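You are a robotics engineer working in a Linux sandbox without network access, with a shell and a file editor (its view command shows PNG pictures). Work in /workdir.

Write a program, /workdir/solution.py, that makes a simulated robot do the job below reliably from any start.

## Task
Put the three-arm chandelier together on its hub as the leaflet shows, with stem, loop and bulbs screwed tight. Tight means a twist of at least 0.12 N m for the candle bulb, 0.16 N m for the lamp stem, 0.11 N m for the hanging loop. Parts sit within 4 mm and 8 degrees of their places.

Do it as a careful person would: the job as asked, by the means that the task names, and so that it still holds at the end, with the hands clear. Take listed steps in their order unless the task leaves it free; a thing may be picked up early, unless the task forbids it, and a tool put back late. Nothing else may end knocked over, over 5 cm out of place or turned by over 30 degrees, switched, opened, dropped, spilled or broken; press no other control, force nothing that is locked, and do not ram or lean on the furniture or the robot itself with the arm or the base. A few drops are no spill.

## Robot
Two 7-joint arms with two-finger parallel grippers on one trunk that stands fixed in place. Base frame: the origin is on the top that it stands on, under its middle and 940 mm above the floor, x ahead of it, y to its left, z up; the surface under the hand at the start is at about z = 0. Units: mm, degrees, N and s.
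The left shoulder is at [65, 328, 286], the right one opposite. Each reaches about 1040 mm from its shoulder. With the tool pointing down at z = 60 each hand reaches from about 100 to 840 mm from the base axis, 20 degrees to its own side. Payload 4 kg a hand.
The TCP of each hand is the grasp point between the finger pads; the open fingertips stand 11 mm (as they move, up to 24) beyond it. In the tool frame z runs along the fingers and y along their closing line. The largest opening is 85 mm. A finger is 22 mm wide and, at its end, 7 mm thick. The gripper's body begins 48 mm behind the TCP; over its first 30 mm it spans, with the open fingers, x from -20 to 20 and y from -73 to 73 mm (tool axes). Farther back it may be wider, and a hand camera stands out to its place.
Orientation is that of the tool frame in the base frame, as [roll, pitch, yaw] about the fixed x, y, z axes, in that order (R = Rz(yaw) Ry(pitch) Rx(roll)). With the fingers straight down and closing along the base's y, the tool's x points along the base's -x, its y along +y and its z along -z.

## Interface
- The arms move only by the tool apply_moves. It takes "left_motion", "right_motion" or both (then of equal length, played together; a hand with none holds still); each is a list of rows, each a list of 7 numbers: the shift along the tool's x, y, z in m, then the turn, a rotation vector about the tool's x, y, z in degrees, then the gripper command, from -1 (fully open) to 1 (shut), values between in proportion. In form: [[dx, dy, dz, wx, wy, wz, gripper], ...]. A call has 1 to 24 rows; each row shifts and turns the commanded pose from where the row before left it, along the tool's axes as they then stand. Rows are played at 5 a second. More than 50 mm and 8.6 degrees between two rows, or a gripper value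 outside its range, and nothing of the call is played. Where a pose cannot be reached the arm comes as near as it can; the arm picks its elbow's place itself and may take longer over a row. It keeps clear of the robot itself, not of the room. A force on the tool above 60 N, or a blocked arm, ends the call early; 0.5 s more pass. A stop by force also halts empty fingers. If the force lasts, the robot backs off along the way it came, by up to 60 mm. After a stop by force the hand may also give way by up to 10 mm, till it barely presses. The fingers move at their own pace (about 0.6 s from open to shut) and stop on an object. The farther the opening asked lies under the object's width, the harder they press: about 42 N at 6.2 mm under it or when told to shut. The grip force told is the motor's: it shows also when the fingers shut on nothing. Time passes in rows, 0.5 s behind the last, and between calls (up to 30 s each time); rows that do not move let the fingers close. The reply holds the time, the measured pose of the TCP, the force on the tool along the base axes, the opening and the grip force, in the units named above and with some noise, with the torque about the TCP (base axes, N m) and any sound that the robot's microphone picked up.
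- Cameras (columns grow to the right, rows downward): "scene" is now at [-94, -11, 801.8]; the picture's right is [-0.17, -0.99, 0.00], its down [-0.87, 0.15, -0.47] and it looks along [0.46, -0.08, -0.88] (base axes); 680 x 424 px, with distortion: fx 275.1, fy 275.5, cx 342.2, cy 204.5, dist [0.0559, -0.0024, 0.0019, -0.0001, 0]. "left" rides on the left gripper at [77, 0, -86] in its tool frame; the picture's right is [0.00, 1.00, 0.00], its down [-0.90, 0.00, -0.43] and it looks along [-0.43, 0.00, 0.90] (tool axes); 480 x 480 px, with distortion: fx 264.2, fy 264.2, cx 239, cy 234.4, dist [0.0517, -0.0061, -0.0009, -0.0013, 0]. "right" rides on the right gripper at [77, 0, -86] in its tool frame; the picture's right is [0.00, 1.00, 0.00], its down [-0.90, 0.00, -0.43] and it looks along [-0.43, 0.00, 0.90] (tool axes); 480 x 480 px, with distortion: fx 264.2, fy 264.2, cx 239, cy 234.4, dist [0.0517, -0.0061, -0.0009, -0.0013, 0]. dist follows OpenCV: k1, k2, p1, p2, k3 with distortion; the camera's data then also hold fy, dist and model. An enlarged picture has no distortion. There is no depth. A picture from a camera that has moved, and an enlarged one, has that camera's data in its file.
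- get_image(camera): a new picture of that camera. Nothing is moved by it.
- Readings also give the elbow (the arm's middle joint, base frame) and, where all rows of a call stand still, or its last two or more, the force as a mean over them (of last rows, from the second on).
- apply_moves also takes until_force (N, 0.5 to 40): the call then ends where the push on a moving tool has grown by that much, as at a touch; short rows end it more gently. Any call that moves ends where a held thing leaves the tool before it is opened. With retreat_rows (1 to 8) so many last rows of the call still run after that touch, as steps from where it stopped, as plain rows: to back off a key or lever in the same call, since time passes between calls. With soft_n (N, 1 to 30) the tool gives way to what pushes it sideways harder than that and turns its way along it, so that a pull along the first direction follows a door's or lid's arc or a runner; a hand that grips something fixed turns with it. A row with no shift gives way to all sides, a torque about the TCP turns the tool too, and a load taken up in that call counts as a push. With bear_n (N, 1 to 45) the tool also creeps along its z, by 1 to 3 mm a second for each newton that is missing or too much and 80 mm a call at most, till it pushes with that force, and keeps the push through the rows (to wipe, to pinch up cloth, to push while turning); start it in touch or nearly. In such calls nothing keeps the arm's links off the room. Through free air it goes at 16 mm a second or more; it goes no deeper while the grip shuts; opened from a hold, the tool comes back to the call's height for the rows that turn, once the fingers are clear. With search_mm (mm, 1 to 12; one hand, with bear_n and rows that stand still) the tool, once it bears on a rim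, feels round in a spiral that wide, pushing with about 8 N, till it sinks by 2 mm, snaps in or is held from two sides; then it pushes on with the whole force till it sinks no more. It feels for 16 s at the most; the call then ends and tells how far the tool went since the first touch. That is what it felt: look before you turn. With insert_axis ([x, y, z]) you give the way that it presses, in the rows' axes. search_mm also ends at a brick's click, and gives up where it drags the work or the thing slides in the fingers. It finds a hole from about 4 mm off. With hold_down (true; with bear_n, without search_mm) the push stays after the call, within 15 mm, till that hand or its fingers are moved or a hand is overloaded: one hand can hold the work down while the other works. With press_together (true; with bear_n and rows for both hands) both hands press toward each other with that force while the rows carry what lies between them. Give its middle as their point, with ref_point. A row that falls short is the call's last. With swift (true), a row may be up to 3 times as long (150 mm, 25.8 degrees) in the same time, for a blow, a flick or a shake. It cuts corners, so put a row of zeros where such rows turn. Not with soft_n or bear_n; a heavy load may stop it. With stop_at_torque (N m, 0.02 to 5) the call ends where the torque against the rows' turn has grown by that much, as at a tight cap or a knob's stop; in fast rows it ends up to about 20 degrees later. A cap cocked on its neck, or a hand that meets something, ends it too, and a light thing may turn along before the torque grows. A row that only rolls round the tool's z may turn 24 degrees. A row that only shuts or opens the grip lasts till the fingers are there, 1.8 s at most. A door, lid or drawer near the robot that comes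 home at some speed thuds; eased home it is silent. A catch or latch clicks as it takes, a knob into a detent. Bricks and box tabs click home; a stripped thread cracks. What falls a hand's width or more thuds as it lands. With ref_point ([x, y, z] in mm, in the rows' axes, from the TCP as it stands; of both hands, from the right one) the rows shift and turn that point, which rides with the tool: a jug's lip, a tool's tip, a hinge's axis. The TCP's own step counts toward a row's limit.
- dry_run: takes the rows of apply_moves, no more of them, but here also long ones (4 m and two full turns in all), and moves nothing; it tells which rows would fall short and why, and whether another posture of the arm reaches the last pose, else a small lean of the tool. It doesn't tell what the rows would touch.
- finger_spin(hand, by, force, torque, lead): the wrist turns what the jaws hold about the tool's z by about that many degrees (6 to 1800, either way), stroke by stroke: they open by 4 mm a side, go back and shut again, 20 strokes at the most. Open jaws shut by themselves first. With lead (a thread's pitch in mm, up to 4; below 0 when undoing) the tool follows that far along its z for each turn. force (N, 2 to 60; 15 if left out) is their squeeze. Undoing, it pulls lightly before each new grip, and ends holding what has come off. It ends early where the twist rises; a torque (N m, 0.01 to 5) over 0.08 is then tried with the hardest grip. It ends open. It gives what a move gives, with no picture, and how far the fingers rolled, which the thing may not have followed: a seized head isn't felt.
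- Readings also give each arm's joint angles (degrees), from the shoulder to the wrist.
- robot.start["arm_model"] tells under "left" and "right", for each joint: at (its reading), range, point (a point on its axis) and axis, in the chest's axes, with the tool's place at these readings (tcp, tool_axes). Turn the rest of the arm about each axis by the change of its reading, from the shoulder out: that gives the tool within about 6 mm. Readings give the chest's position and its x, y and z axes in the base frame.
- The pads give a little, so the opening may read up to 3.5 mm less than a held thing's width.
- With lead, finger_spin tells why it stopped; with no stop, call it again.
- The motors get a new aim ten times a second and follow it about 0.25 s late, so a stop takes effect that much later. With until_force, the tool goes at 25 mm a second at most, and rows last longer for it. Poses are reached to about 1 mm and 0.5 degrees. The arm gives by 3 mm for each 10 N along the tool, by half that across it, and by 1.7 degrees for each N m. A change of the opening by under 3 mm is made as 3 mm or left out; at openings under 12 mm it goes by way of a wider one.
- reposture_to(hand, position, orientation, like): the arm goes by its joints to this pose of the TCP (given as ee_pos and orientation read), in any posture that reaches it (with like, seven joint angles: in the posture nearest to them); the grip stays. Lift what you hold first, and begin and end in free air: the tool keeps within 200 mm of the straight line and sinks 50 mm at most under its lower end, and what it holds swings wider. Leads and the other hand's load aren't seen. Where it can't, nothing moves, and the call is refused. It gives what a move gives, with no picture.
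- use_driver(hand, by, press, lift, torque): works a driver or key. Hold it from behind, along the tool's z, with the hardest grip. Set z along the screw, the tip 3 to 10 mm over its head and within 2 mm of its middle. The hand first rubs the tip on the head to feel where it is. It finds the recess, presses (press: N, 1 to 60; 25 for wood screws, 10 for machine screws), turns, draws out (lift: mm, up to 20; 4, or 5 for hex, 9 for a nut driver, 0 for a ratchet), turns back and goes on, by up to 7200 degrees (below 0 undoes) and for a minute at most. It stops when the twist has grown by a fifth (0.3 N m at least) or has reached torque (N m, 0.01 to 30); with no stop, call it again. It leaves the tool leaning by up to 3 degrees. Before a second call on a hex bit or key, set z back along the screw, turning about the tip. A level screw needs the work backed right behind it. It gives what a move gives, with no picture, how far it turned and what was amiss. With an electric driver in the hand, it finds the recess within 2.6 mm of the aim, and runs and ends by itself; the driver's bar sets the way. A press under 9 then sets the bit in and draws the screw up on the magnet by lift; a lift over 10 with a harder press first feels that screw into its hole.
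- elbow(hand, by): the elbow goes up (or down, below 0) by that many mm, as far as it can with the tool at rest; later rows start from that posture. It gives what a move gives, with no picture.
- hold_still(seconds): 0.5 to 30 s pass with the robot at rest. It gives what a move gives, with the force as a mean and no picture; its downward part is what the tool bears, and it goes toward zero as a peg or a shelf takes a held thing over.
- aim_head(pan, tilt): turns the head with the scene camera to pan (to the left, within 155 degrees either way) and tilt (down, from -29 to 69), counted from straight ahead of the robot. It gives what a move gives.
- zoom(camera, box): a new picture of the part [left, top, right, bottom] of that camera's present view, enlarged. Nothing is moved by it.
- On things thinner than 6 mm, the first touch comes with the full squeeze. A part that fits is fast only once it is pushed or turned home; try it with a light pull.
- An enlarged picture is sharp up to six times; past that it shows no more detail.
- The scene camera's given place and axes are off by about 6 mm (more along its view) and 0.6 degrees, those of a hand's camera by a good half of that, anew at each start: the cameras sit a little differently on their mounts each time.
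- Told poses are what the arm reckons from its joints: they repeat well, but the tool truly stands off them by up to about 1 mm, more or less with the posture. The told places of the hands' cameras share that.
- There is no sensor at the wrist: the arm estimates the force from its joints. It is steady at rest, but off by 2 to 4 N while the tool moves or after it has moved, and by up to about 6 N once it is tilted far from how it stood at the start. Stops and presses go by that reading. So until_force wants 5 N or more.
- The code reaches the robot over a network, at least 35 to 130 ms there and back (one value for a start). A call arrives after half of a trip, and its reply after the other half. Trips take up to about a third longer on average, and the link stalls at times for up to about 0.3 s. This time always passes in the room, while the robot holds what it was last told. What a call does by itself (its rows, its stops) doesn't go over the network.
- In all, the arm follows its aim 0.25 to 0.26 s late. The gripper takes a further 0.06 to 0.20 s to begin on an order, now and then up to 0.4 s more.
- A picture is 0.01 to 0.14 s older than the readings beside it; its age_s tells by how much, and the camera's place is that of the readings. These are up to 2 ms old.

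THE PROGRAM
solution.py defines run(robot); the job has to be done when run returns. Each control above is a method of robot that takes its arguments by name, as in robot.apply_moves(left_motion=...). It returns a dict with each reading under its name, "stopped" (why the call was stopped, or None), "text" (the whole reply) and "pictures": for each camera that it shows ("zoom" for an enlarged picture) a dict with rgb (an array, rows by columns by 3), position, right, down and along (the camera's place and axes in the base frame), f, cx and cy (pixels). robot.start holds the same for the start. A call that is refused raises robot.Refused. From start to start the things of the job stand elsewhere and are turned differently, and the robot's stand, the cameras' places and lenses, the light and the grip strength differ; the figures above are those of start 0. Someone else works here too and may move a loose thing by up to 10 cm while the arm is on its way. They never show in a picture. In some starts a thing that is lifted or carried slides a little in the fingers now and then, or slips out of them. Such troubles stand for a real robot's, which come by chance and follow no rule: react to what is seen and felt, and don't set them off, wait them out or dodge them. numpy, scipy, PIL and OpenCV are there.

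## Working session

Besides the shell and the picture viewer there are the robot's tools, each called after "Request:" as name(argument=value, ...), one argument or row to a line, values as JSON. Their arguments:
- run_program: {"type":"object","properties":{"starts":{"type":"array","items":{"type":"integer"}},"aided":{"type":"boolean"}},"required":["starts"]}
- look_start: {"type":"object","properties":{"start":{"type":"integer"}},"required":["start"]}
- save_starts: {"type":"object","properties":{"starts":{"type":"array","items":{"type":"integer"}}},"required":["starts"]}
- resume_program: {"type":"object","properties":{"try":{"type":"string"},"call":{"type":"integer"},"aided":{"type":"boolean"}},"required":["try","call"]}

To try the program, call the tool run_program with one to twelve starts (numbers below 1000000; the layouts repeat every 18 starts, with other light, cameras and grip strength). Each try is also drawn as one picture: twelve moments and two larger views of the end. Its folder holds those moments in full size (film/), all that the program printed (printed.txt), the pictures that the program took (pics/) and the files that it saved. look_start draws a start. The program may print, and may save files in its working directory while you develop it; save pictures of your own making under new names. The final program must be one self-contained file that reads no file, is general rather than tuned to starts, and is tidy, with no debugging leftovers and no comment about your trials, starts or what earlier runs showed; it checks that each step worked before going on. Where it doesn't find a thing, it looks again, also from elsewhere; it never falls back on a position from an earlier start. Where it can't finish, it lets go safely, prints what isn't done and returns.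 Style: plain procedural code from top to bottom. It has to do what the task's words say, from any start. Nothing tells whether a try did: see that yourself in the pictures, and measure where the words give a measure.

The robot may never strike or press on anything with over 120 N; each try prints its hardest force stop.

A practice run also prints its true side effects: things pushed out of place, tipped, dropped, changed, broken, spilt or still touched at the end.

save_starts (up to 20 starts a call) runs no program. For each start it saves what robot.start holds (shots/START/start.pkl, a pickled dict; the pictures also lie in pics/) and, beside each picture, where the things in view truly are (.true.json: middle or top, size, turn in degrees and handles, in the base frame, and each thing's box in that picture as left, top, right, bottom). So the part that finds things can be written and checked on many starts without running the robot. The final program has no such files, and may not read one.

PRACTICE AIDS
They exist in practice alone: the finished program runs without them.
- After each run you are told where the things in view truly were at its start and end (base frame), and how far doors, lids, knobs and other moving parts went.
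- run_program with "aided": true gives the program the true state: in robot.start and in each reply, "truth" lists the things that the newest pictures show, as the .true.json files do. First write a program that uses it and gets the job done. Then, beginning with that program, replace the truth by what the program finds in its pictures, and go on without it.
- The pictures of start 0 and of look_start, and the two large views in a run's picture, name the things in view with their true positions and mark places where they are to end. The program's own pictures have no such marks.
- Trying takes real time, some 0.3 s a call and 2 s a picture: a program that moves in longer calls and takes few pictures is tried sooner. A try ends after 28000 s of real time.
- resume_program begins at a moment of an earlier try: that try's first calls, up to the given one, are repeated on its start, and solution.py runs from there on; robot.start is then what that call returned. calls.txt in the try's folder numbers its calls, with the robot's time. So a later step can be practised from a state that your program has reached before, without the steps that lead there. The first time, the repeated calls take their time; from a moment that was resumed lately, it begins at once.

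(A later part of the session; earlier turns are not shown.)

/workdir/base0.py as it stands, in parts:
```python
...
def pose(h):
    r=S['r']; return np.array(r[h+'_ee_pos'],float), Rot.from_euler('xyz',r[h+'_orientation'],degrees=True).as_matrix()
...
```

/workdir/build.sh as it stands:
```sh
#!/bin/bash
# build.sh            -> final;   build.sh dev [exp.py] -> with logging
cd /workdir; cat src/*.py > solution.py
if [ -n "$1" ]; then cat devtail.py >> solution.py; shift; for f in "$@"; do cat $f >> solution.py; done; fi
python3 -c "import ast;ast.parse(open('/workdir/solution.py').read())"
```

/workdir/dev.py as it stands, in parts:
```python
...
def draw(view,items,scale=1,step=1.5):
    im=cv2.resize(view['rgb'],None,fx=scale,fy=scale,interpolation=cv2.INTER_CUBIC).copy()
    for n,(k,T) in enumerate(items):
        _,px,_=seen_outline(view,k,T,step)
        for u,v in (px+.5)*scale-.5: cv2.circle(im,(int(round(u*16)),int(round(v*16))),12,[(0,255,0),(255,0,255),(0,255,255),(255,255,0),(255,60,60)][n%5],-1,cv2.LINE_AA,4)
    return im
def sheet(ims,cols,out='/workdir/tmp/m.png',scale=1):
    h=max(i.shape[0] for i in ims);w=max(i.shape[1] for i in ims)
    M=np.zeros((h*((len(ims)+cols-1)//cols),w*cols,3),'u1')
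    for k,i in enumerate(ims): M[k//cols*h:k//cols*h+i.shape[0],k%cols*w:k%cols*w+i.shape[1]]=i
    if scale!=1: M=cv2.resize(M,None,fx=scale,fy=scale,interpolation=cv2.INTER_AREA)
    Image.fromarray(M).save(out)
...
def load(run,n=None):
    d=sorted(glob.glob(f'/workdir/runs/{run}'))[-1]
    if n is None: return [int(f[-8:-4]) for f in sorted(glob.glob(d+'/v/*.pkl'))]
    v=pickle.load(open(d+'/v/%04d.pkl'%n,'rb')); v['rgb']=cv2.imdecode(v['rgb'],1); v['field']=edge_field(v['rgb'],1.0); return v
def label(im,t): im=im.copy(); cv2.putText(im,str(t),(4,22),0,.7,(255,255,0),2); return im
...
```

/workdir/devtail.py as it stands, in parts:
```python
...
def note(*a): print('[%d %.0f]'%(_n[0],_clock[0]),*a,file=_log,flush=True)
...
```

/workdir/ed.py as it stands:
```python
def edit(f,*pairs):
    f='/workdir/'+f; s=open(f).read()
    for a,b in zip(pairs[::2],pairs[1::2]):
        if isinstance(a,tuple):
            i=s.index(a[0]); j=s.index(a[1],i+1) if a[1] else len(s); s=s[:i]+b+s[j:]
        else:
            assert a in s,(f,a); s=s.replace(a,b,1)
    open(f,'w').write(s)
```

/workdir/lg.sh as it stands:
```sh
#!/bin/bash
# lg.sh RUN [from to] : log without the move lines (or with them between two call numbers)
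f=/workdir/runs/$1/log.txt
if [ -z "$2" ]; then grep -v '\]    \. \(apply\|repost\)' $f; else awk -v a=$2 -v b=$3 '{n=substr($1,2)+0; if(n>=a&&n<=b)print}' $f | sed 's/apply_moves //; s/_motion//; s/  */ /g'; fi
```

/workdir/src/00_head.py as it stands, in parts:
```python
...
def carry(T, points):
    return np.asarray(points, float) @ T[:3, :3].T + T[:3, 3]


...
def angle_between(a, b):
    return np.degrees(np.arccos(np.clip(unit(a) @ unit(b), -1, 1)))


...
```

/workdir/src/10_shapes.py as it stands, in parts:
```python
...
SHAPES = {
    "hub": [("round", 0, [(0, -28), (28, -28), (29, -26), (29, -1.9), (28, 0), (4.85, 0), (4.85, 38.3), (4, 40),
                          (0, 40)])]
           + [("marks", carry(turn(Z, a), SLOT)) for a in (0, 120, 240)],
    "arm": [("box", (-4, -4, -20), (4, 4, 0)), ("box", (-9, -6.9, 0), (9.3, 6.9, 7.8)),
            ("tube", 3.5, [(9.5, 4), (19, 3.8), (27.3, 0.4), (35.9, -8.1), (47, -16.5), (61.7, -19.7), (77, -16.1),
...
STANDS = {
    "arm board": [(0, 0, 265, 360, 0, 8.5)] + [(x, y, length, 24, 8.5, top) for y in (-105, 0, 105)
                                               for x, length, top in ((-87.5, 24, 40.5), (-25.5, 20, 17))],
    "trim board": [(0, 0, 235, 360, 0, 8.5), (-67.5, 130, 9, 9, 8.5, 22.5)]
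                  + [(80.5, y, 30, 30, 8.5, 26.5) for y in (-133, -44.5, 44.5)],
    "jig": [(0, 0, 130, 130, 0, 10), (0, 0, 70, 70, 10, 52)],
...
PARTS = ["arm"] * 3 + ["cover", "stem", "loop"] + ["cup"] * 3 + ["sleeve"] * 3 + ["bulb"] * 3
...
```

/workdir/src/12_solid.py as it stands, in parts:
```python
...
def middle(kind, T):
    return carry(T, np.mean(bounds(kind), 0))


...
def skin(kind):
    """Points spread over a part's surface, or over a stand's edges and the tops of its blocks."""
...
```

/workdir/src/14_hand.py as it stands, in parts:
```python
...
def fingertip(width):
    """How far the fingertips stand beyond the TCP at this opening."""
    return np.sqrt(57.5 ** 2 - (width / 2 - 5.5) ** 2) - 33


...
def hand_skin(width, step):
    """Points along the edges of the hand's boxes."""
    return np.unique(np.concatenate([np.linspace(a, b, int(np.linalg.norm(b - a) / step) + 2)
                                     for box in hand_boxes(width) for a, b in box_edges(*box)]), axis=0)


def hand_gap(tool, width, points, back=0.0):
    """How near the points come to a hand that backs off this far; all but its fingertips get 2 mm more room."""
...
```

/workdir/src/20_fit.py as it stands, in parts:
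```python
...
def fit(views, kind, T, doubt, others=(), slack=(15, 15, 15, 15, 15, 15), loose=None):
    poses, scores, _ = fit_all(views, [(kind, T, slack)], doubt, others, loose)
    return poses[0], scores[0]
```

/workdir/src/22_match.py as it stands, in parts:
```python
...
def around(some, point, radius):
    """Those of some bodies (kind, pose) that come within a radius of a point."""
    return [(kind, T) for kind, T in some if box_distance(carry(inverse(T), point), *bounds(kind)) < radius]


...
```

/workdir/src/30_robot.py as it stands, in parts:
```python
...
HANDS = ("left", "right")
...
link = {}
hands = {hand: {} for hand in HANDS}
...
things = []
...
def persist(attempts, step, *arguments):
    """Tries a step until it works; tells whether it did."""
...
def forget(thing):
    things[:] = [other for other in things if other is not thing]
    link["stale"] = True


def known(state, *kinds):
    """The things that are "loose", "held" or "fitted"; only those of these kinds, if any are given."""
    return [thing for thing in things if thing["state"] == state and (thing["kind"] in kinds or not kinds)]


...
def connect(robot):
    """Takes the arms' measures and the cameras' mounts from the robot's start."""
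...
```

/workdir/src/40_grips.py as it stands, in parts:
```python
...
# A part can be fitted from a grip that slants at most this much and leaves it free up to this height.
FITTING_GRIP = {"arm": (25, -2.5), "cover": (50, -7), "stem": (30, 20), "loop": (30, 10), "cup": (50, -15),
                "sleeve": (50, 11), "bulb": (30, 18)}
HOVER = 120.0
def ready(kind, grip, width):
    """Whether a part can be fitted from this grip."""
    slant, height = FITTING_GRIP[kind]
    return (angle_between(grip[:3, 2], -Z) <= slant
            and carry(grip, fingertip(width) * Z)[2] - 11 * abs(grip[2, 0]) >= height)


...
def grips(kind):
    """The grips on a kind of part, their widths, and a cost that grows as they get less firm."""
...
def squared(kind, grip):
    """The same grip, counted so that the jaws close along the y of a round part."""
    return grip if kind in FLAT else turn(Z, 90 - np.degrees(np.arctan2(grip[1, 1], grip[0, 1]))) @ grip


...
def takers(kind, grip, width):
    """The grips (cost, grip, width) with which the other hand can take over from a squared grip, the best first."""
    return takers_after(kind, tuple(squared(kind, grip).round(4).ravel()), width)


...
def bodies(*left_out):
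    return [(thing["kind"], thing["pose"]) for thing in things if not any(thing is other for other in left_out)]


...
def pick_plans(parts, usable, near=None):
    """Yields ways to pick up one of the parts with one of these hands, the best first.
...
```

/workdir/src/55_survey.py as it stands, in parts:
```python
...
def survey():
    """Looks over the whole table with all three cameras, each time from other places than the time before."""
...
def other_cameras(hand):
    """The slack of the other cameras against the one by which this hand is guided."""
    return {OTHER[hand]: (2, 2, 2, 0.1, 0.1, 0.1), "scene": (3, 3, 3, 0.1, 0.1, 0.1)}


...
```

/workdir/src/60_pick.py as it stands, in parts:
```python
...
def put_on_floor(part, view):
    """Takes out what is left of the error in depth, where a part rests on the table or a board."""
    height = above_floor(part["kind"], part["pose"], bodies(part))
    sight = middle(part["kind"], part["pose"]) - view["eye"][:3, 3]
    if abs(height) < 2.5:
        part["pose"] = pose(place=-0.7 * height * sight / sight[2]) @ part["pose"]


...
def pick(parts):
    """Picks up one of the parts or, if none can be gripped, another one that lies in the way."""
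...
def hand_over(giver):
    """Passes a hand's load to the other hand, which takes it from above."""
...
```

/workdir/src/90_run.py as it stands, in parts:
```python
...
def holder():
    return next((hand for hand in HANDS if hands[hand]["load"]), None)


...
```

```bash
cd /workdir && python3 - <<'E'
from ed import edit
edit('src/40_grips.py','"cover": (50, -7)','"cover": (50, -1)')
edit('src/60_pick.py','''    if abs(height) < 2.5:
        part["pose"] = pose(place=-0.7 * height * sight / sight[2]) @ part["pose"]''','''    if -4 < height < 2.5:
        part["pose"] = pose(place=-min(0.7 * height, height + 0.3) * sight / sight[2]) @ part["pose"]''')
E
cat > t14.py <<'E'
exec(open('/workdir/dev.py').read())
R={0:'028_start0',1:'028_start1',2:'031_start20',13:'031_start31',**{s:f'028_start{s}' for s in range(3,13)},**{s:f'035_start{s}' for s in range(14,18)}}
for kind in('cover','cup'):
  every,widths,costs=grips(kind)
  for k in np.flatnonzero((every[:,2,2]>0.999)&(abs(every[:,1,1]-1)<1e-3)):
    t=takers(kind,every[k],widths[k])
    print(kind,'giver tip %.1f cost %.1f'%(carry(every[k],fingertip(widths[k])*Z)[2],costs[k]),[(round(c,1),round(carry(g,fingertip(w)*Z)[2],1)) for c,g,w in t[:6:2]])
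for s in sorted(R):
    for f in sorted(glob.glob(f'runs/{R[s]}/v/*.pkl'))[30:]:
        H,Th,C=pickle.load(open(f,'rb'))['state']
        if sum(t['kind'] in PARTS for t in Th)>10: break
    for h in HANDS: hands[h].update(H[h])
    things[:]=Th; link.update(hub=known('fitted','hub')[0],fresh=True)
    link['area']=ConvexHull(np.concatenate([carry(T, skin(k))[:, :2] for k,T in bodies() if k in STANDS])).equations
    for a in known('loose','arm'): forget(a)
    p=next(pick_plans(known('loose','cover'),HANDS))
    print(s,'cost %.1f'%p['cost'],ready('cover',p['grip'],p['width']),'tip %.1f slant %.0f'%(carry(p['grip'],fingertip(58)*Z)[2],angle_between(p['grip'][:3,2],-Z)),end=' | ')
E
python3 t14.py
```

```text
cover giver tip 17.5 cost 4.4 [(np.float64(0.5), np.float64(0.0)), (np.float64(1.2), np.float64(1.0)), (np.float64(1.3), np.float64(1.5))]
cover giver tip 13.5 cost 4.6 [(np.float64(0.5), np.float64(0.0)), (np.float64(1.2), np.float64(1.0)), (np.float64(1.3), np.float64(1.5))]
cover giver tip 16.0 cost 4.4 [(np.float64(0.5), np.float64(0.0)), (np.float64(1.2), np.float64(1.0)), (np.float64(1.3), np.float64(1.5))]
cover giver tip 12.0 cost 4.6 [(np.float64(0.5), np.float64(0.0)), (np.float64(1.2), np.float64(1.0)), (np.float64(1.3), np.float64(1.5))]
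cover giver tip 14.5 cost 4.4 [(np.float64(0.5), np.float64(0.0)), (np.float64(1.2), np.float64(1.0)), (np.float64(1.3), np.float64(1.5))]
cover giver tip 10.5 cost 4.7 [(np.float64(0.5), np.float64(0.0)), (np.float64(1.2), np.float64(1.0)), (np.float64(1.3), np.float64(1.5))]
cover giver tip 13.0 cost 4.5 [(np.float64(0.5), np.float64(0.0)), (np.float64(1.2), np.float64(1.0)), (np.float64(1.3), np.float64(1.5))]
cover giver tip 9.0 cost 4.9 [(np.float64(0.5), np.float64(0.0)), (np.float64(1.2), np.float64(1.0)), (np.float64(1.3), np.float64(1.5))]
cover giver tip 19.0 cost 4.4 [(np.float64(0.5), np.float64(0.0)), (np.float64(1.2), np.float64(1.0)), (np.float64(1.3), np.float64(1.5))]
cover giver tip 15.0 cost 4.6 [(np.float64(0.5), np.float64(0.0)), (np.float64(1.2), np.float64(1.0)), (np.float64(1.3), np.float64(1.5))]
cover giver tip 20.5 cost 4.4 [(np.float64(0.5), np.float64(0.0)), (np.float64(1.2), np.float64(1.0)), (np.float64(1.3), np.float64(1.5))]
cover giver tip 16.5 cost 4.6 [(np.float64(0.5), np.float64(0.0)), (np.float64(1.2), np.float64(1.0)), (np.float64(1.3), np.float64(1.5))]
cover giver tip 22.0 cost 4.5 [(np.float64(0.5), np.float64(0.0)), (np.float64(1.2), np.float64(1.0)), (np.float64(1.3), np.float64(1.5))]
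cover giver tip 18.0 cost 4.6 [(np.float64(0.5), np.float64(0.0)), (np.float64(1.2), np.float64(1.0)), (np.float64(1.3), np.float64(1.5))]
cup giver tip 18.0 cost 4.4 [(np.float64(0.0), np.float64(0.5)), (np.float64(0.0), np.float64(-1.0)), (np.float64(0.1), np.float64(2.0))]
cup giver tip 14.0 cost 4.6 [(np.float64(0.0), np.float64(0.5)), (np.float64(0.0), np.float64(-1.0)), (np.float64(0.1), np.float64(2.0))]
cup giver tip 16.5 cost 4.4 [(np.float64(0.0), np.float64(0.5)), (np.float64(0.0), np.float64(-1.0)), (np.float64(0.1), np.float64(2.0))]
cup giver tip 12.5 cost 4.6 [(np.float64(0.0), np.float64(0.5)), (np.float64(0.0), np.float64(-1.0)), (np.float64(0.1), np.float64(2.0))]
cup giver tip 15.0 cost 4.4 [(np.float64(0.0), np.float64(0.5)), (np.float64(0.0), np.float64(-1.0)), (np.float64(0.1), np.float64(2.0))]
cup giver tip 11.0 cost 4.6 [(np.float64(0.0), np.float64(0.5)), (np.float64(0.0), np.float64(-1.0)), (np.float64(0.1), np.float64(2.0))]
cup giver tip 19.5 cost 4.4 [(np.float64(0.0), np.float64(0.5)), (np.float64(0.0), np.float64(-1.0)), (np.float64(0.1), np.float64(2.0))]
cup giver tip 15.5 cost 4.6 [(np.float64(0.0), np.float64(0.5)), (np.float64(0.0), np.float64(-1.0)), (np.float64(0.1), np.float64(2.0))]
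cup giver tip 21.0 cost 4.4 [(np.float64(0.0), np.float64(0.5)), (np.float64(0.0), np.float64(-1.0)), (np.float64(0.1), np.float64(2.0))]
cup giver tip 17.0 cost 4.6 [(np.float64(0.0), np.float64(0.5)), (np.float64(0.0), np.float64(-1.0)), (np.float64(0.1), np.float64(2.0))]
cup giver tip 22.5 cost 4.5 [(np.float64(0.0), np.float64(0.5)), (np.float64(0.0), np.float64(-1.0)), (np.float64(0.1), np.float64(2.0))]
cup giver tip 18.5 cost 4.6 [(np.float64(0.0), np.float64(0.5)), (np.float64(0.0), np.float64(-1.0)), (np.float64(0.1), np.float64(2.0))]
cup giver tip 24.0 cost 4.5 [(np.float64(0.0), np.float64(0.5)), (np.float64(0.0), np.float64(-1.0)), (np.float64(0.1), np.float64(2.0))]
cup giver tip 20.0 cost 4.6 [(np.float64(0.0), np.float64(0.5)), (np.float64(0.0), np.float64(-1.0)), (np.float64(0.1), np.float64(2.0))]
cup giver tip 11.0 cost 4.5 [(np.float64(0.0), np.float64(0.5)), (np.float64(0.0), np.float64(-1.0)), (np.float64(0.1), np.float64(2.0))]
cup giver tip 7.0 cost 5.9 [(np.float64(0.0), np.float64(0.5)), (np.float64(0.0), np.float64(-1.0)), (np.float64(0.1), np.float64(2.0))]
0 cost 3.1 True tip 2.5 slant 0 | 1 cost 2.1 True tip 1.5 slant 0 | 2 cost 2.2 True tip 1.5 slant 0 | 3 cost 3.3 True tip 1.5 slant 0 | 4 cost 2.1 True tip 1.5 slant 0 | 5 cost 2.0 True tip 1.5 slant 0 | 6 cost 2.8 True tip 1.6 slant 10 | 7 cost 4.2 True tip 1.5 slant 0 | 8 cost 1.8 True tip 1.5 slant 0 | 9 cost 1.9 True tip 0.0 slant 0 | 10 cost 2.6 True tip 1.5 slant 0 | 11 cost 2.3 True tip 1.5 slant 0 | 12 cost 3.6 True tip 1.5 slant 0 | 13 cost 2.4 True tip 1.1 slant 10 | 14 cost 2.2 True tip 1.1 slant 10 | 15 cost 1.9 True tip 1.5 slant 0 | 16 cost 2.2 True tip 1.5 slant 0 | 17 cost 3.2 True tip 1.5 slant 0 | 
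```

```bash
cd /workdir && cat > exp8.py <<'E'

def under(kind,given,given_width):
    given=squared(kind,given); every,widths,costs=grips(kind); found=[]
    for k in np.flatnonzero((every[:,2,2]>0.999)&(abs(every[:,0,0]*every[:,1,0])<0.01)):
        tip=carry(every[k],fingertip(widths[k])*Z)[2]
        room=min(hand_gap(A,a+12,carry(B,hand_skin(b,6)),HOVER) for (A,a),(B,b) in permutations([(given,given_width),(every[k],widths[k])]))
        if room>2 and 10<tip<12.6: found.append((costs[k],every[k],widths[k]))
    return sorted(found,key=lambda t:t[0])
def flip(kind):
    global takers
    def a():
        if not holder():
            if link['stale'] or not known('loose',kind): survey()
            pick([p for p in known('loose',kind) if p['pose'][2,2]>0])
    if not persist(4,a): return
    keep=takers; takers=under
    ok=persist(3,lambda: hand_over(holder()) if holder() else None)
    takers=keep
    if holder(): persist(2,put_down,holder())
    note('FLIPPED',kind,ok); print('flipped',kind,ok)
def run(robot):
    connect(robot)
    persist(3, get_bearings)
    for k in range(3): persist(8, add_part, 'arm')
    flip('cup'); flip('cover')
    for kind in ('cover','cup','cup','cup'): print(kind, persist(6, add_part, kind))
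    persist(3, finish)
E
./build.sh dev exp8.py
```

```text
(no output)
```

Request:
run_program(
  starts=[125,138,3,8],
  aided=true,
)

```text
start 125: the program ran to its end; ended at 1150 s after 903 calls; force stops 0; side effects: none; picture: runs/039_start125/film.png
truly, at the start (base frame, mm): lamp arm middle [100.0, 290.0, 14.0], turned -120.0 degrees; drip cup middle [177.0, -180.0, 12.0], turned 40.0 degrees; lamp arm middle [271.0, 64.0, 17.0], turned 8.0 degrees; drip cup middle [260.0, -246.0, 15.0], turned -92.0 degrees; candle sleeve middle [437.0, -187.0, 23.0], turned -117.0 degrees; lamp arm middle [335.0, 190.0, 21.0], turned 68.0 degrees; drip cup middle [473.0, -357.0, 15.0], turned 158.0 degrees; candle sleeve middle [313.0, -342.0, 32.0], turned -48.0 degrees; hub cover middle [146.0, 100.0, 17.0], turned 50.0 degrees; candle bulb middle [171.0, -249.0, 26.0], turned -8.0 degrees; candle bulb middle [302.0, -229.0, 26.0], turned 162.0 degrees; candle bulb middle [177.0, -316.0, 26.0], turned 55.0 degrees; lamp stem middle [445.0, -299.0, 25.0], turned -97.0 degrees; hanging loop middle [355.0, -447.0, 10.0], turned 87.0 degrees; lamp hub middle [307.0, -48.0, 73.0], turned -92.0 degrees; kettle lid middle [684.0, 434.0, 214.0], turned to -0.0 degrees (shut 0.0, open 82.0)
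truly, at the end (base frame, mm): lamp arm middle [339.0, -111.0, 100.0], turned -63.0 degrees; drip cup middle [191.0, -42.0, 96.0], turned -166.0 degrees; candle sleeve middle [105.0, -437.0, 23.0], turned 68.0 degrees; lamp arm middle [346.0, 12.0, 100.0], turned 57.0 degrees; drip cup middle [360.0, -151.0, 96.0], turned 134.0 degrees; candle sleeve middle [437.0, -187.0, 23.0], turned -117.0 degrees; lamp arm middle [236.0, -45.0, 100.0], turned 177.0 degrees; drip cup middle [370.0, 49.0, 96.0], turned -164.0 degrees; candle sleeve middle [313.0, -342.0, 32.0], turned -48.0 degrees; hub cover middle [307.0, -48.0, 98.0], turned 131.0 degrees; candle bulb middle [171.0, -249.0, 26.0], turned -8.0 degrees; candle bulb middle [302.0, -228.0, 26.0], turned 166.0 degrees; candle bulb middle [177.0, -316.0, 26.0], turned 55.0 degrees; lamp stem middle [445.0, -299.0, 25.0], turned -97.0 degrees; hanging loop middle [355.0, -447.0, 10.0], turned 87.0 degrees; mug middle [408.0, 579.0, 47.0], turned 108.0 degrees
truly, parts that move: kettle lid turns from 0 (shut) to 82 (open) degrees: -0 at the start, -0 to -0 on the way, -0 at the end; kettle switch turns from 0 (shut) to 14 (open) degrees: 0 at the start, 0 to 0 on the way, 0 at the end
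Setback: the arm has slid in the fingers.
flipped cup True
flipped cover True
cover True
cup True
cup True
Setback: the cup has slid in the fingers.
Setback: the cup has slid in the fingers.
cup True

start 138: the program ran to its end; ended at 1156 s after 895 calls; force stops 0; side effects: none; picture: runs/039_start138/film.png
truly, at the start (base frame, mm): lamp arm middle [352.0, 298.0, 19.0], turned 109.0 degrees; drip cup middle [191.0, -138.0, 14.0], turned 138.0 degrees; candle sleeve middle [176.0, -281.0, 32.0], turned 163.0 degrees; lamp arm middle [468.0, 232.0, 19.0], turned 100.0 degrees; drip cup middle [282.0, -214.0, 15.0], turned 15.0 degrees; candle sleeve middle [270.0, -101.0, 13.0], turned 178.0 degrees; lamp arm middle [598.0, 207.0, 12.0], turned 125.0 degrees; drip cup middle [422.0, -178.0, 15.0], turned 68.0 degrees; candle sleeve middle [525.0, -249.0, 32.0], turned -18.0 degrees; hub cover middle [193.0, 193.0, 17.0], turned 165.0 degrees; candle bulb middle [265.0, -373.0, 26.0], turned 37.0 degrees; candle bulb middle [439.0, -369.0, 26.0], turned -84.0 degrees; candle bulb middle [355.0, -346.0, 26.0], turned -40.0 degrees; lamp stem middle [528.0, -319.0, 25.0], turned -70.0 degrees; hanging loop middle [178.0, -368.0, 15.0], turned 50.0 degrees; tumbler middle [482.0, 458.0, 46.0], turned -92.0 degrees
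truly, at the end (base frame, mm): lamp arm middle [390.0, -60.0, 100.0], turned -62.0 degrees; drip cup middle [241.0, 7.0, 96.0], turned -77.0 degrees; candle sleeve middle [176.0, -281.0, 32.0], turned 163.0 degrees; lamp arm middle [286.0, 5.0, 100.0], turned 178.0 degrees; drip cup middle [412.0, -100.0, 96.0], turned 4.0 degrees; candle sleeve middle [270.0, -101.0, 13.0], turned 178.0 degrees; lamp arm middle [395.0, 62.0, 100.0], turned 58.0 degrees; drip cup middle [418.0, 100.0, 96.0], turned 91.0 degrees; candle sleeve middle [525.0, -249.0, 32.0], turned -18.0 degrees; hub cover middle [357.0, 2.0, 98.0], turned 106.0 degrees; candle bulb middle [265.0, -373.0, 26.0], turned 37.0 degrees; candle bulb middle [439.0, -369.0, 26.0], turned -84.0 degrees; candle bulb middle [355.0, -346.0, 26.0], turned -40.0 degrees; lamp stem middle [528.0, -319.0, 25.0], turned -70.0 degrees; hanging loop middle [178.0, -368.0, 15.0], turned 50.0 degrees; mug middle [458.0, 629.0, 47.0], turned 108.0 degrees
truly, parts that move: kettle lid turns from 0 (shut) to 82 (open) degrees: -0 at the start, -0 to -0 on the way, -0 at the end
Setback: the arm has slid in the fingers.
flipped cup True
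flipped cover True
cover True
cup True
cup True
Setback: the cup has slid in the fingers.
Setback: the cup has slid in the fingers.
cup True

start 3: the program ran to its end; ended at 979 s after 818 calls; force stops 0; side effects: none; picture: runs/039_start3/film.png
truly, at the start (base frame, mm): lamp arm middle [460.0, -9.0, 16.0], turned 39.0 degrees; drip cup middle [178.0, -146.0, 15.0], turned -102.0 degrees; candle sleeve middle [541.0, -321.0, 23.0], turned 159.0 degrees; lamp arm middle [284.0, 260.0, 19.0], turned 70.0 degrees; drip cup middle [296.0, -133.0, 15.0], turned -164.0 degrees; candle sleeve middle [498.0, -235.0, 32.0], turned -84.0 degrees; lamp arm middle [374.0, 324.0, 22.0], turned -83.0 degrees; drip cup middle [449.0, -174.0, 15.0], turned 163.0 degrees; candle sleeve middle [335.0, -240.0, 32.0], turned 49.0 degrees; hub cover middle [211.0, 260.0, 17.0], turned -4.0 degrees; candle bulb middle [253.0, -228.0, 26.0], turned 27.0 degrees; candle bulb middle [401.0, -359.0, 26.0], turned -141.0 degrees; candle bulb middle [306.0, -325.0, 26.0], turned -155.0 degrees; lamp stem middle [229.0, -317.0, 24.0], turned -30.0 degrees; hanging loop middle [416.0, -298.0, 17.0], turned 47.0 degrees; lamp hub middle [357.0, 2.0, 73.0], turned -92.0 degrees
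truly, at the end (base frame, mm): lamp arm middle [286.0, 4.0, 100.0], turned 178.0 degrees; drip cup middle [242.0, 5.0, 96.0], turned -107.0 degrees; candle sleeve middle [541.0, -321.0, 23.0], turned 159.0 degrees; lamp arm middle [391.0, -61.0, 100.0], turned -62.0 degrees; drip cup middle [412.0, -100.0, 96.0], turned -139.0 degrees; candle sleeve middle [498.0, -235.0, 32.0], turned -84.0 degrees; lamp arm middle [395.0, 62.0, 100.0], turned 58.0 degrees; drip cup middle [418.0, 100.0, 96.0], turned -80.0 degrees; candle sleeve middle [335.0, -240.0, 32.0], turned 49.0 degrees; hub cover middle [357.0, 1.0, 98.0], turned 8.0 degrees; candle bulb middle [253.0, -228.0, 26.0], turned 27.0 degrees; candle bulb middle [401.0, -359.0, 26.0], turned -141.0 degrees; candle bulb middle [306.0, -325.0, 26.0], turned -155.0 degrees; lamp stem middle [229.0, -317.0, 24.0], turned -30.0 degrees; hanging loop middle [416.0, -298.0, 17.0], turned 47.0 degrees; mug middle [458.0, 629.0, 47.0], turned 108.0 degrees
truly, parts that move: kettle lid turns from 0 (shut) to 82 (open) degrees: -0 at the start, -0 to -0 on the way, -0 at the end
flipped cup True
flipped cover True
cover True
cup True
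cup True
cup True

start 8: the program ran to its end; ended at 1297 s after 1030 calls; force stops 0; side effects: none; picture: runs/039_start8/film.png
truly, at the start (base frame, mm): lamp arm middle [107.0, 56.0, 10.0], turned 81.0 degrees; drip cup middle [412.0, -385.0, 15.0], turned -142.0 degrees; candle sleeve middle [241.0, -354.0, 32.0], turned 133.0 degrees; lamp arm middle [365.0, 186.0, 60.0], turned -88.0 degrees; drip cup middle [316.0, -267.0, 15.0], turned 139.0 degrees; candle sleeve middle [342.0, -494.0, 23.0], turned -15.0 degrees; lamp arm middle [470.0, 190.0, 60.0], turned -88.0 degrees; drip cup middle [403.0, -253.0, 15.0], turned -85.0 degrees; candle sleeve middle [526.0, -289.0, 32.0], turned 178.0 degrees; hub cover middle [445.0, 65.0, 17.0], turned -157.0 degrees; candle bulb middle [148.0, -401.0, 18.0], turned 108.0 degrees; candle bulb middle [304.0, -385.0, 26.0], turned 87.0 degrees; candle bulb middle [429.0, -515.0, 17.0], turned -61.0 degrees; lamp stem middle [514.0, -451.0, 25.0], turned 45.0 degrees; hanging loop middle [546.0, -387.0, 12.0], turned 99.0 degrees; lamp hub middle [357.0, -98.0, 73.0], turned -92.0 degrees
truly, at the end (base frame, mm): lamp arm middle [390.0, -161.0, 100.0], turned -62.0 degrees; drip cup middle [411.0, -201.0, 96.0], turned -117.0 degrees; candle sleeve middle [241.0, -354.0, 32.0], turned 133.0 degrees; lamp arm middle [286.0, -95.0, 100.0], turned 178.0 degrees; drip cup middle [241.0, -92.0, 96.0], turned -170.0 degrees; candle sleeve middle [342.0, -494.0, 23.0], turned -15.0 degrees; lamp arm middle [395.0, -38.0, 100.0], turned 58.0 degrees; drip cup middle [419.0, 0.0, 96.0], turned 31.0 degrees; candle sleeve middle [526.0, -289.0, 32.0], turned 178.0 degrees; hub cover middle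 [357.0, -97.0, 98.0], turned -105.0 degrees; candle bulb middle [148.0, -401.0, 18.0], turned 108.0 degrees; candle bulb middle [304.0, -385.0, 26.0], turned 87.0 degrees; candle bulb middle [429.0, -515.0, 17.0], turned -61.0 degrees; lamp stem middle [514.0, -451.0, 25.0], turned 45.0 degrees; hanging loop middle [546.0, -387.0, 12.0], turned 99.0 degrees; mug middle [458.0, 529.0, 47.0], turned 108.0 degrees
truly, parts that move: kettle lid turns from 0 (shut) to 82 (open) degrees: -0 at the start, -0 to -0 on the way, -0 at the end
Setback: the arm has slid in the fingers.
flipped cup True
flipped cover True
Setback: the cover slipped out of the fingers.
cover True
cup True
cup True
Setback: no loose cup is to be seen.
Setback: the left arm did not arrive: it fell short.
Setback: the cup has slid in the fingers.
Setback: the cup has slid in the fingers.
Setback: the cup has slid in the fingers.
cup True
```

```bash
cd /workdir && for s in 125 138 3 8; do echo == $s; ./lg.sh 039_start$s | awk '/FITTED cup/{n++} n>=2' | grep -v 'either_way 4\|either_way 2.0' | grep 'cup\|TROUBLE\|survey' | grep -v 'follow_lamp\|THING cup fitted' | cut -c1-125 | sed 's/  */ /g' | head -$([ $s = 8 ] && echo 34 || echo 14); grep 'FITTED' runs/039_start$s/log.txt | tail -1 | cut -c1-160; done
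```

```text
== 125
[768 978] FITTED cup [95.61 -0.14 9.05] tilt 0.1 [ 359.9 -151.1 95.5] err [-0.1 -0.1 -0.5] tilt 2
[768 978] > add_part cup cpu 133
[769 978] PLAN cup left cost 6.3 lean 4 slant 170 tip [-1. -0. 7.] w 52 66 at [265. 120. 34.]
[776 985] fit look_closely 3 cup 1.17 d3.2/7.3 [266.1 121. 10.2] err [-0.9 0. -4.8] tilt 180
[777 985] PLAN cup left cost 8.0 lean 2 slant 180 tip [ 0. -0. 7.] w 52 66 at [265. 121. 30.]
[780 988] fit pick 1.5 cup 1.07 d0.8/1.1 [266.1 120.2 10.3] err [-0.9 -0.8 -4.7] tilt 180
[815 1042] fit measure 2 cup 0.87 d4.8/1.9 [427.1 183.4 210.1] err [ 0.1 -0.6 0.1] tilt 91 r[-2.4 -0.8 -0.9] s[ 0.6 -0.6 
[815 1042] fit either_way 2 cup 0.51 d0.8/0.4 [427.4 184.1 210.1] err [0.4 0.1 0.1] tilt 91 r[-2.1 1.6 -2.8] s[ 0.1 -0.7 -
[817 1046] TROUBLE the cup has slid in the fingers
[817 1046] > add_part cup cpu 135
[829 1070] fit measure 2 cup 0.89 d4.3/0.7 [347. 176.7 210.6] err [ 1. -4.3 1.6] tilt 89 r[ 0.9 -0.3 -4.2] s[ 3.7 -1.7 
[829 1070] fit either_way 2 cup 0.60 d4.6/0.3 [346.1 180.9 209. ] err [ 0.1 -0.1 -0. ] tilt 89 r[-0.7 0.5 -2.8] s[ 0.8 0.
[831 1073] TROUBLE the cup has slid in the fingers
[831 1073] > add_part cup cpu 135
[897 1142] FITTED cup [96.07 -0.23  9.41] tilt 0.6 [369.9  48.9  95.5] err [-0.1 -0.1 -0.5] tilt 2
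== 138
[779 996] FITTED cup [96.37 -0.02 9.15] tilt 0.3 [240.5 6.4 94.9] err [-0.5 -0.6 -1.1] tilt 2
[779 996] > add_part cup cpu 110
[780 996] PLAN cup left cost 5.7 lean 3 slant 180 tip [-0. -0. 11.] w 52 66 at [318. 153. 31.]
[787 1005] fit look_closely 3 cup 1.13 d4.4/4.8 [317.8 152.1 10.4] err [-1.2 -0.9 -4.6] tilt 180
[788 1005] PLAN cup left cost 7.6 lean 2 slant 180 tip [ 0. -0. 7.] w 52 66 at [318. 151. 31.]
[791 1008] fit pick 1.5 cup 1.07 d0.7/0.7 [318.4 151.6 10.6] err [-0.6 -1.4 -4.4] tilt 180
[811 1047] fit measure 2 cup 0.88 d4.5/2.0 [477.7 233.6 209.8] err [-0.3 -1.4 -0.2] tilt 91 r[ 0.2 0.1 -1.9] s[1. 0.3 0.3
[811 1047] fit either_way 2 cup 0.56 d0.5/0.1 [477.9 234.2 209.7] err [-0.1 -0.8 -0.3] tilt 91 r[ 0.4 -0.1 -1.7] s[ 0.7 0.
[813 1051] TROUBLE the cup has slid in the fingers
[813 1051] > add_part cup cpu 112
[824 1071] fit measure 2 cup 0.93 d3.4/0.3 [317.6 227.7 210.9] err [ 0.6 -4.3 1.9] tilt 89 r[ 2. 1.4 -4.4] s[ 3.4 -1. 
[824 1071] fit either_way 2 cup 0.62 d4.3/0.4 [316.5 231.7 209.7] err [-0.5 -0.3 0.7] tilt 89 r[ 0.6 2.2 -4. ] s[ 0.4 0.
[824 1071] fit measure 2 cup 0.94 d4.9/0.2 [316.5 232.1 208.9] err [-0.5 0.1 -0.1] tilt 89 l[ 0.6 -0.2 -5.1] s[0.2 0.7 0.5
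[824 1071] fit either_way 2 cup 0.61 d3.5/0.4 [315.6 235.4 209.5] err [-1.4 3.4 0.5] tilt 89 l[-0.5 0.8 -3.7] s[-2.3 1.
[888 1147] FITTED cup [95.44  0.44  9.2 ] tilt 0.5 [417.9 100.1  95.1] err [-0.1  0.1 -0.9] tilt 2
== 3
[734 850] FITTED cup [95.72 0.07 9.2 ] tilt 0.5 [241.6 5.3 94.6] err [-0.4 0.3 -1.4] tilt 2
[734 850] > add_part cup cpu 102
[735 850] PLAN cup left cost 5.2 lean 2 slant 180 tip [-0. -0. 11.] w 52 66 at [298. 152. 31.]
[742 861] fit look_closely 3 cup 1.14 d4.7/3.8 [298.5 151.1 10.5] err [-0.5 -0.9 -4.5] tilt 180
[743 861] PLAN cup left cost 7.6 lean 2 slant 180 tip [ 0. -0. 7.] w 52 66 at [298. 150. 31.]
[746 864] fit pick 1.5 cup 1.09 d0.8/0.7 [299.2 150.9 10.4] err [ 0.2 -1.1 -4.6] tilt 180
[765 896] fit measure 2 cup 0.81 d5.0/2.0 [477.8 233.2 210.5] err [-0.2 -0.8 0.5] tilt 91 r[-1.1 -0.1 -2. ] s[-0.2 -0.4 0
[765 896] fit measure 5 cup 0.81 d5.1/2.0 [477.8 233.2 210.5] err [-0.2 -0.8 0.5] tilt 91 r[-1.1 -0.1 -2. ] s[-0.2 -0.4 0
[765 896] fit measure 5 cup 0.84 d10.5/1.4 [477.1 231.3 210.5] err [-0.9 -2.7 0.5] tilt 91 r[-1.7 0.6 -3.8] s[ 1. -0.5 
[765 896] fit either_way 2 cup 0.53 d4.9/1.4 [479. 235.7 209.8] err [ 1. 1.7 -0.2] tilt 91 r[ 0.1 -0.5 -0.5] s[-1.2 -0.9
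[765 896] fit measure 2 cup 0.80 d4.2/0.6 [479. 234.8 209.5] err [ 1. 0.8 -0.5] tilt 91 l[-0.9 -0.3 -1.8] s[-1.1 -0.7 0
[765 896] fit measure 5 cup 0.81 d4.1/0.8 [479. 234.8 209.6] err [ 1. 0.8 -0.4] tilt 91 l[-0.8 -0.4 -1.8] s[-0.8 -0. -0
[765 896] fit measure 5 cup 0.80 d12.5/0.6 [478.9 234.9 209.5] err [ 0.9 0.9 -0.5] tilt 91 l[-0.9 -0.3 -1.8] s[-1.1 -0.6 
[765 896] fit measure 5 cup 0.80 d6.7/0.6 [479. 235. 209.5] err [ 1. 1. -0.5] tilt 91 l[-0.9 -0.2 -1.9] s[-1.1 -0.8 -0
[812 970] FITTED cup [95.98 -0.02  8.98] tilt 0.4 [ 412.1 -100.1   94.7] err [ 0.1 -0.1 -1.3] tilt 2
== 8
[787 1005] FITTED cup [95.75 0.06 9.32] tilt 0.3 [419.3 -0.5 95.8] err [ 0.3 -0.5 -0.2] tilt 2
[787 1005] > add_part cup cpu 156
[787 1005] > survey cpu 156
[849 1061] TROUBLE no loose cup is to be seen
[849 1061] > add_part cup cpu 179
[849 1061] > survey cpu 179
[908 1131] THING cup loose [219. 50. 16.] err [ 0.1 -0.3 0.9] tilt 180
[910 1131] PLAN cup left cost 5.0 lean 2 slant 180 tip [-0. 0. 11.] w 52 66 at [219. 49. 32.]
[913 1146] TROUBLE the left arm did not arrive: it fell short
[913 1146] > add_part cup cpu 187
[914 1146] PLAN cup left cost 5.0 lean 2 slant 180 tip [-0. 0. 11.] w 52 66 at [219. 49. 32.]
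[922 1161] fit look_closely 3 cup 1.05 d6.5/4.1 [219.8 49.3 9.5] err [ 0.8 -0.7 -5.5] tilt 180
[923 1161] PLAN cup left cost 8.3 lean 2 slant 180 tip [0. 0. 7.] w 52 66 at [221. 49. 30.]
[926 1164] fit pick 1.5 cup 1.04 d0.8/0.6 [220. 49.9 10. ] err [ 1. -0.1 -5. ] tilt 180
[941 1193] fit measure 2 cup 0.81 d5.8/1.0 [476.2 135.2 209.8] err [-0.8 -3.8 -0.2] tilt 90 r[-1.9 0.9 -3.1] s[-3.4 1.2 -
[941 1193] fit measure 5 cup 0.81 d5.7/1.0 [476.2 135.2 209.8] err [-0.8 -3.8 -0.2] tilt 90 r[-1.9 0.9 -3.1] s[-3.3 1.2 -
[941 1193] fit measure 5 cup 0.81 d11.2/1.1 [476.1 135.2 209.8] err [-0.9 -3.8 -0.2] tilt 90 r[-2. 1. -3.2] s[-3.2 1.1 
[941 1193] fit measure 5 cup 0.96 d1.5/1.7 [477.4 138.3 209.6] err [ 0.4 -0.7 -0.4] tilt 90 r[-0.8 -0.1 -0.5] s[ 0.4 -0.2 -
[941 1193] fit either_way 2 cup 0.61 d1.6/0.4 [478.1 139.8 209.3] err [ 1.1 0.8 -0.7] tilt 90 r[-0.3 2.4 -3.6] s[-0.6 -0.
[943 1197] TROUBLE the cup has slid in the fingers
[943 1197] > add_part cup cpu 189
[953 1210] fit measure 2 cup 0.76 d2.9/1.5 [316.2 136.2 210.8] err [-0.8 -2.8 0.8] tilt 89 r[-1.6 2. -2.7] s[-4.3 -2. -
[953 1210] fit measure 5 cup 0.93 d5.6/0.3 [316.6 139.3 209.7] err [-0.4 0.3 -0.3] tilt 89 r[-0.7 0.9 -0.8] s[ 0.4 0.1 -
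[953 1210] fit either_way 2 cup 0.61 d1.3/0.5 [316.8 140.4 209.2] err [-0.2 1.4 -0.8] tilt 89 r[-0.1 3.2 -3.2] s[-0.3 0.
[955 1213] TROUBLE the cup has slid in the fingers
[955 1213] > add_part cup cpu 190
[965 1224] fit measure 2 cup 0.93 d0.1/0.3 [316.5 136.2 209.5] err [-0.5 -0.8 0.5] tilt 89 r[-0.9 0.8 -0.7] s[ 0.7 -0. -
[965 1224] fit either_way 2 cup 0.61 d2.0/0.4 [316.7 137.9 208.5] err [-0.3 0.9 -0.5] tilt 89 r[0.1 0.4 0.5] s[-0.2 0.4 -
[965 1224] fit measure 2 cup 0.93 d1.4/0.0 [317.3 137.2 208.9] err [ 0.3 0.2 -0.1] tilt 89 l[ 0.5 -0.4 -1.4] s[ 0.1 -0.2 -
[965 1224] fit either_way 2 cup 0.60 d0.5/0.4 [317.2 137.7 208.8] err [ 0.2 0.7 -0.2] tilt 89 l[ 0.6 -0.1 0.4] s[-0.1 0.
[969 1226] fit measure 2 cup 0.92 d0.1/0.1 [316.5 136.6 209.5] err [-0.5 -0.4 0.5] tilt 89 r[-1. 0.6 -0.4] s[ 0.6 -0.1 -
[969 1226] fit either_way 2 cup 0.61 d2.4/0.4 [316.8 138.7 208.3] err [-0.2 1.7 -0.7] tilt 89 r[ 0.2 2.5 -1. ] s[-0.6 1.
[969 1226] fit measure 2 cup 0.92 d1.3/0.0 [317.3 137.2 208.8] err [ 0.3 0.2 -0.2] tilt 89 l[ 0.3 -0.7 -1.1] s[ 0.3 -0.3 -
[969 1226] fit either_way 2 cup 0.60 d3.0/0.4 [318.6 139.8 209.5] err [1.6 2.8 0.5] tilt 89 l[ 2. 0.5 -1.3] s[-1.6 -0.2 -
[1025 1288] FITTED cup [96.62 -0.03  9.11] tilt 0.1 [ 411.3 -200.9   95.5] err [ 0.3  0.1 -0.5] tilt 2
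```

```bash
cd /workdir && cat > t15.py <<'E'
exec(open('/workdir/dev.py').read())
ims=[]
for n in (746,763,764,765):
    v=load('039_start3',n); ims.append(label(cv2.resize(v['rgb'],None,fx=1.2,fy=1.2,interpolation=cv2.INTER_CUBIC),n))
sheet(ims,2)
E
python3 t15.py
```

```text
(no output)
```

View /workdir/tmp/m.png

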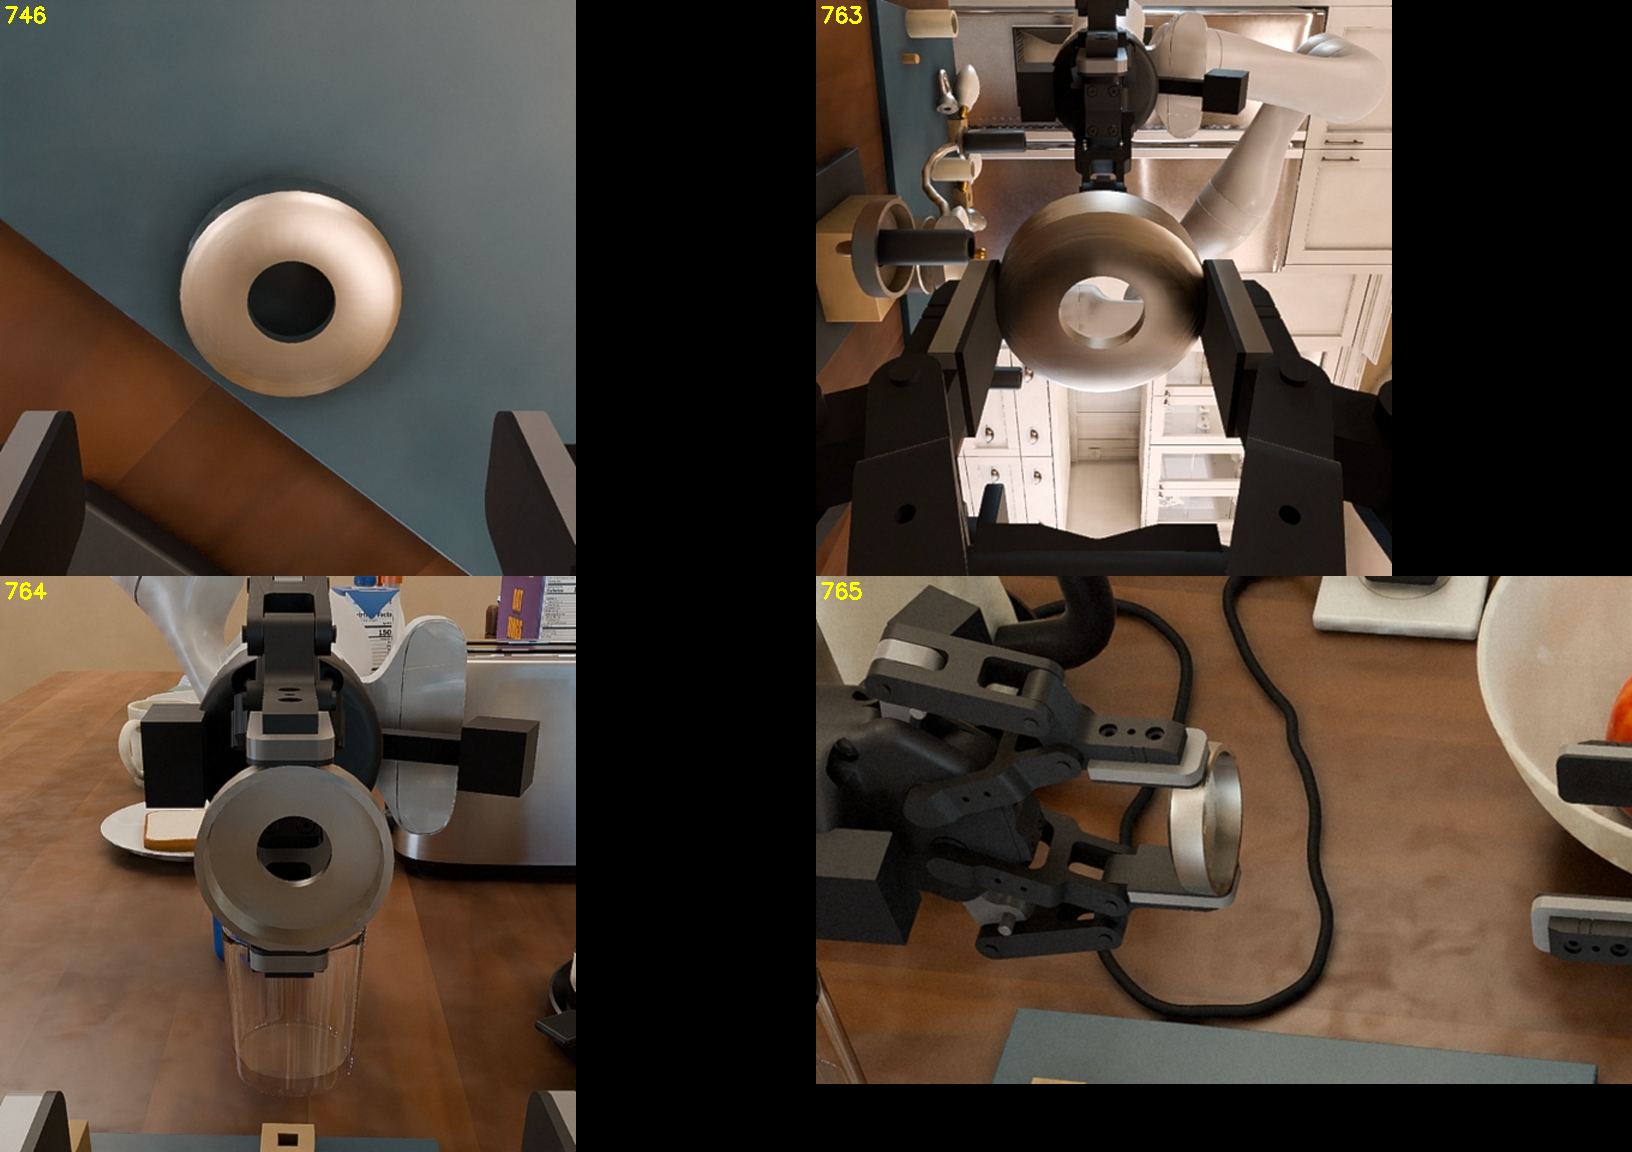

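```bash
cd /workdir && cat > t16.py <<'E'
exec(open('/workdir/dev.py').read())
SETS=[('039_start3',765),('039_start125',815),('039_start138',811),('039_start8',965)]
import re
for s in (3,125,138,8):
    L=open(f'runs/039_start{s}/log.txt').read().split('\n')
    ns=sorted({int(re.match(r'\[(\d+)',l)[1]) for l in L if 'fit measure 2 cup' in l and ' arm ' in l})
    SETS+=[(f'039_start{s}',ns[k]) for k in (0,6)]
data=[]
for run,n in SETS:
    V=[load(run,k) for k in (n-2,n-1,n)]; H,Th,C=V[-1]['state']
    h=next(h for h in HANDS if H[h]['load']); p=H[h]['load']
    t=min([t for t in V[-1]['truth'] if t['name'].endswith('cup')],key=lambda t:np.linalg.norm(t['centre']-middle('cup',p['pose'])))
    T=pose(place=t['centre']-middle('cup',p['pose']))@p['pose']
    data.append([V,T,other_cameras(h),around([(t['kind'],t['pose']) for t in Th if t is not p],T[:3,3],130),np.array(t['centre'])])
def setp(r1,h,g,r2,b,ro=26,ri=23.3,top=13):
    SHAPES['cup']=[("round",0,[(10.1,0),(r1,0),(ro,h),(ro,top),(ri,top),(ri,g),(r2,b),(10.1,b),(10.1,0)])]
    for f in (bounds,voxels,samples,skin): f.cache_clear()
def ev(p,show=False):
    setp(*p); out=[]
    for V,T,lo,ot,c in data:
        T,s=fit(V,'cup',T,1.5,ot,(5,)*6,lo); out.append((T,s))
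        if show: print('%.2f'%s,middle('cup',T)-c,end=' ')
    return np.mean([s for T,s in out]),out
if __name__=='__main__':
    print(ev((25.9,0.01,3.6,23.2,3.5),True)[0])
    p=[16,5,7.5,15,3.5,26,23.3,13]; best=ev(p)[0]; print(p,best)
    for step in (1,0.5):
      for i,sc in enumerate((2,1,1,2,.6,.3,.3,.5)):
        for d in (step*sc,-step*sc):
            while True:
                q=list(p); q[i]+=d; s=ev(q)[0]
                if s>best+0.001: p,best=q,s
                else: break
      print(p,best,flush=True)
    s,out=ev(p,True)
    sheet([draw(v,[('cup',out[k][0])],1,1.0) for k in (0,4) for v in data[k][0]],3)
E
time python3 t16.py
```

```text
0.81 [-0.18 -0.75  0.44] 0.86 [ 0.15 -0.55  0.06] 0.86 [-0.3  -1.3  -0.25] 0.93 [-0.53 -0.74  0.49] 0.88 [-0.04  0.48 -1.09] 0.85 [-0.6   0.03 -0.97] 0.90 [-0.65 -0.96 -0.35] 0.81 [ 0.   -0.87 -0.98] 0.92 [-0.37  0.55 -0.66] 0.89 [-0.25 -0.4  -0.66] 0.89 [-0.42 -0.85 -0.69] 0.84 [-0.27  0.07 -0.56] 0.8692415483069881
[16, 5, 7.5, 15, 3.5, 26, 23.3, 13] 0.7962952907250046
[24, 2, 7.5, 15, 3.5, 26, 23.900000000000002, 12.5] 0.909356619576787
[21.0, 2, 7.5, 15, 3.5, 26, 23.900000000000002, 12.5] 0.9299510154752997
0.89 [-0.4  -0.76  0.41] 0.88 [-0.23 -0.73 -0.03] 0.91 [-0.63 -1.41 -0.31] 0.94 [-0.67 -0.83  0.58] 0.94 [-0.52 -0.08 -1.8 ] 0.92 [-1.09 -0.41 -1.51] 0.98 [-1.08 -1.44 -0.92] 0.90 [-0.19 -1.14 -1.24] 0.97 [-0.91  0.05 -1.46] 0.92 [-0.58 -0.66 -0.99] 0.96 [-0.91 -1.43 -1.53] 0.95 [-0.64 -0.44 -1.03] 
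real	1m45.475s
user	2m24.981s
sys	0m0.086s
```

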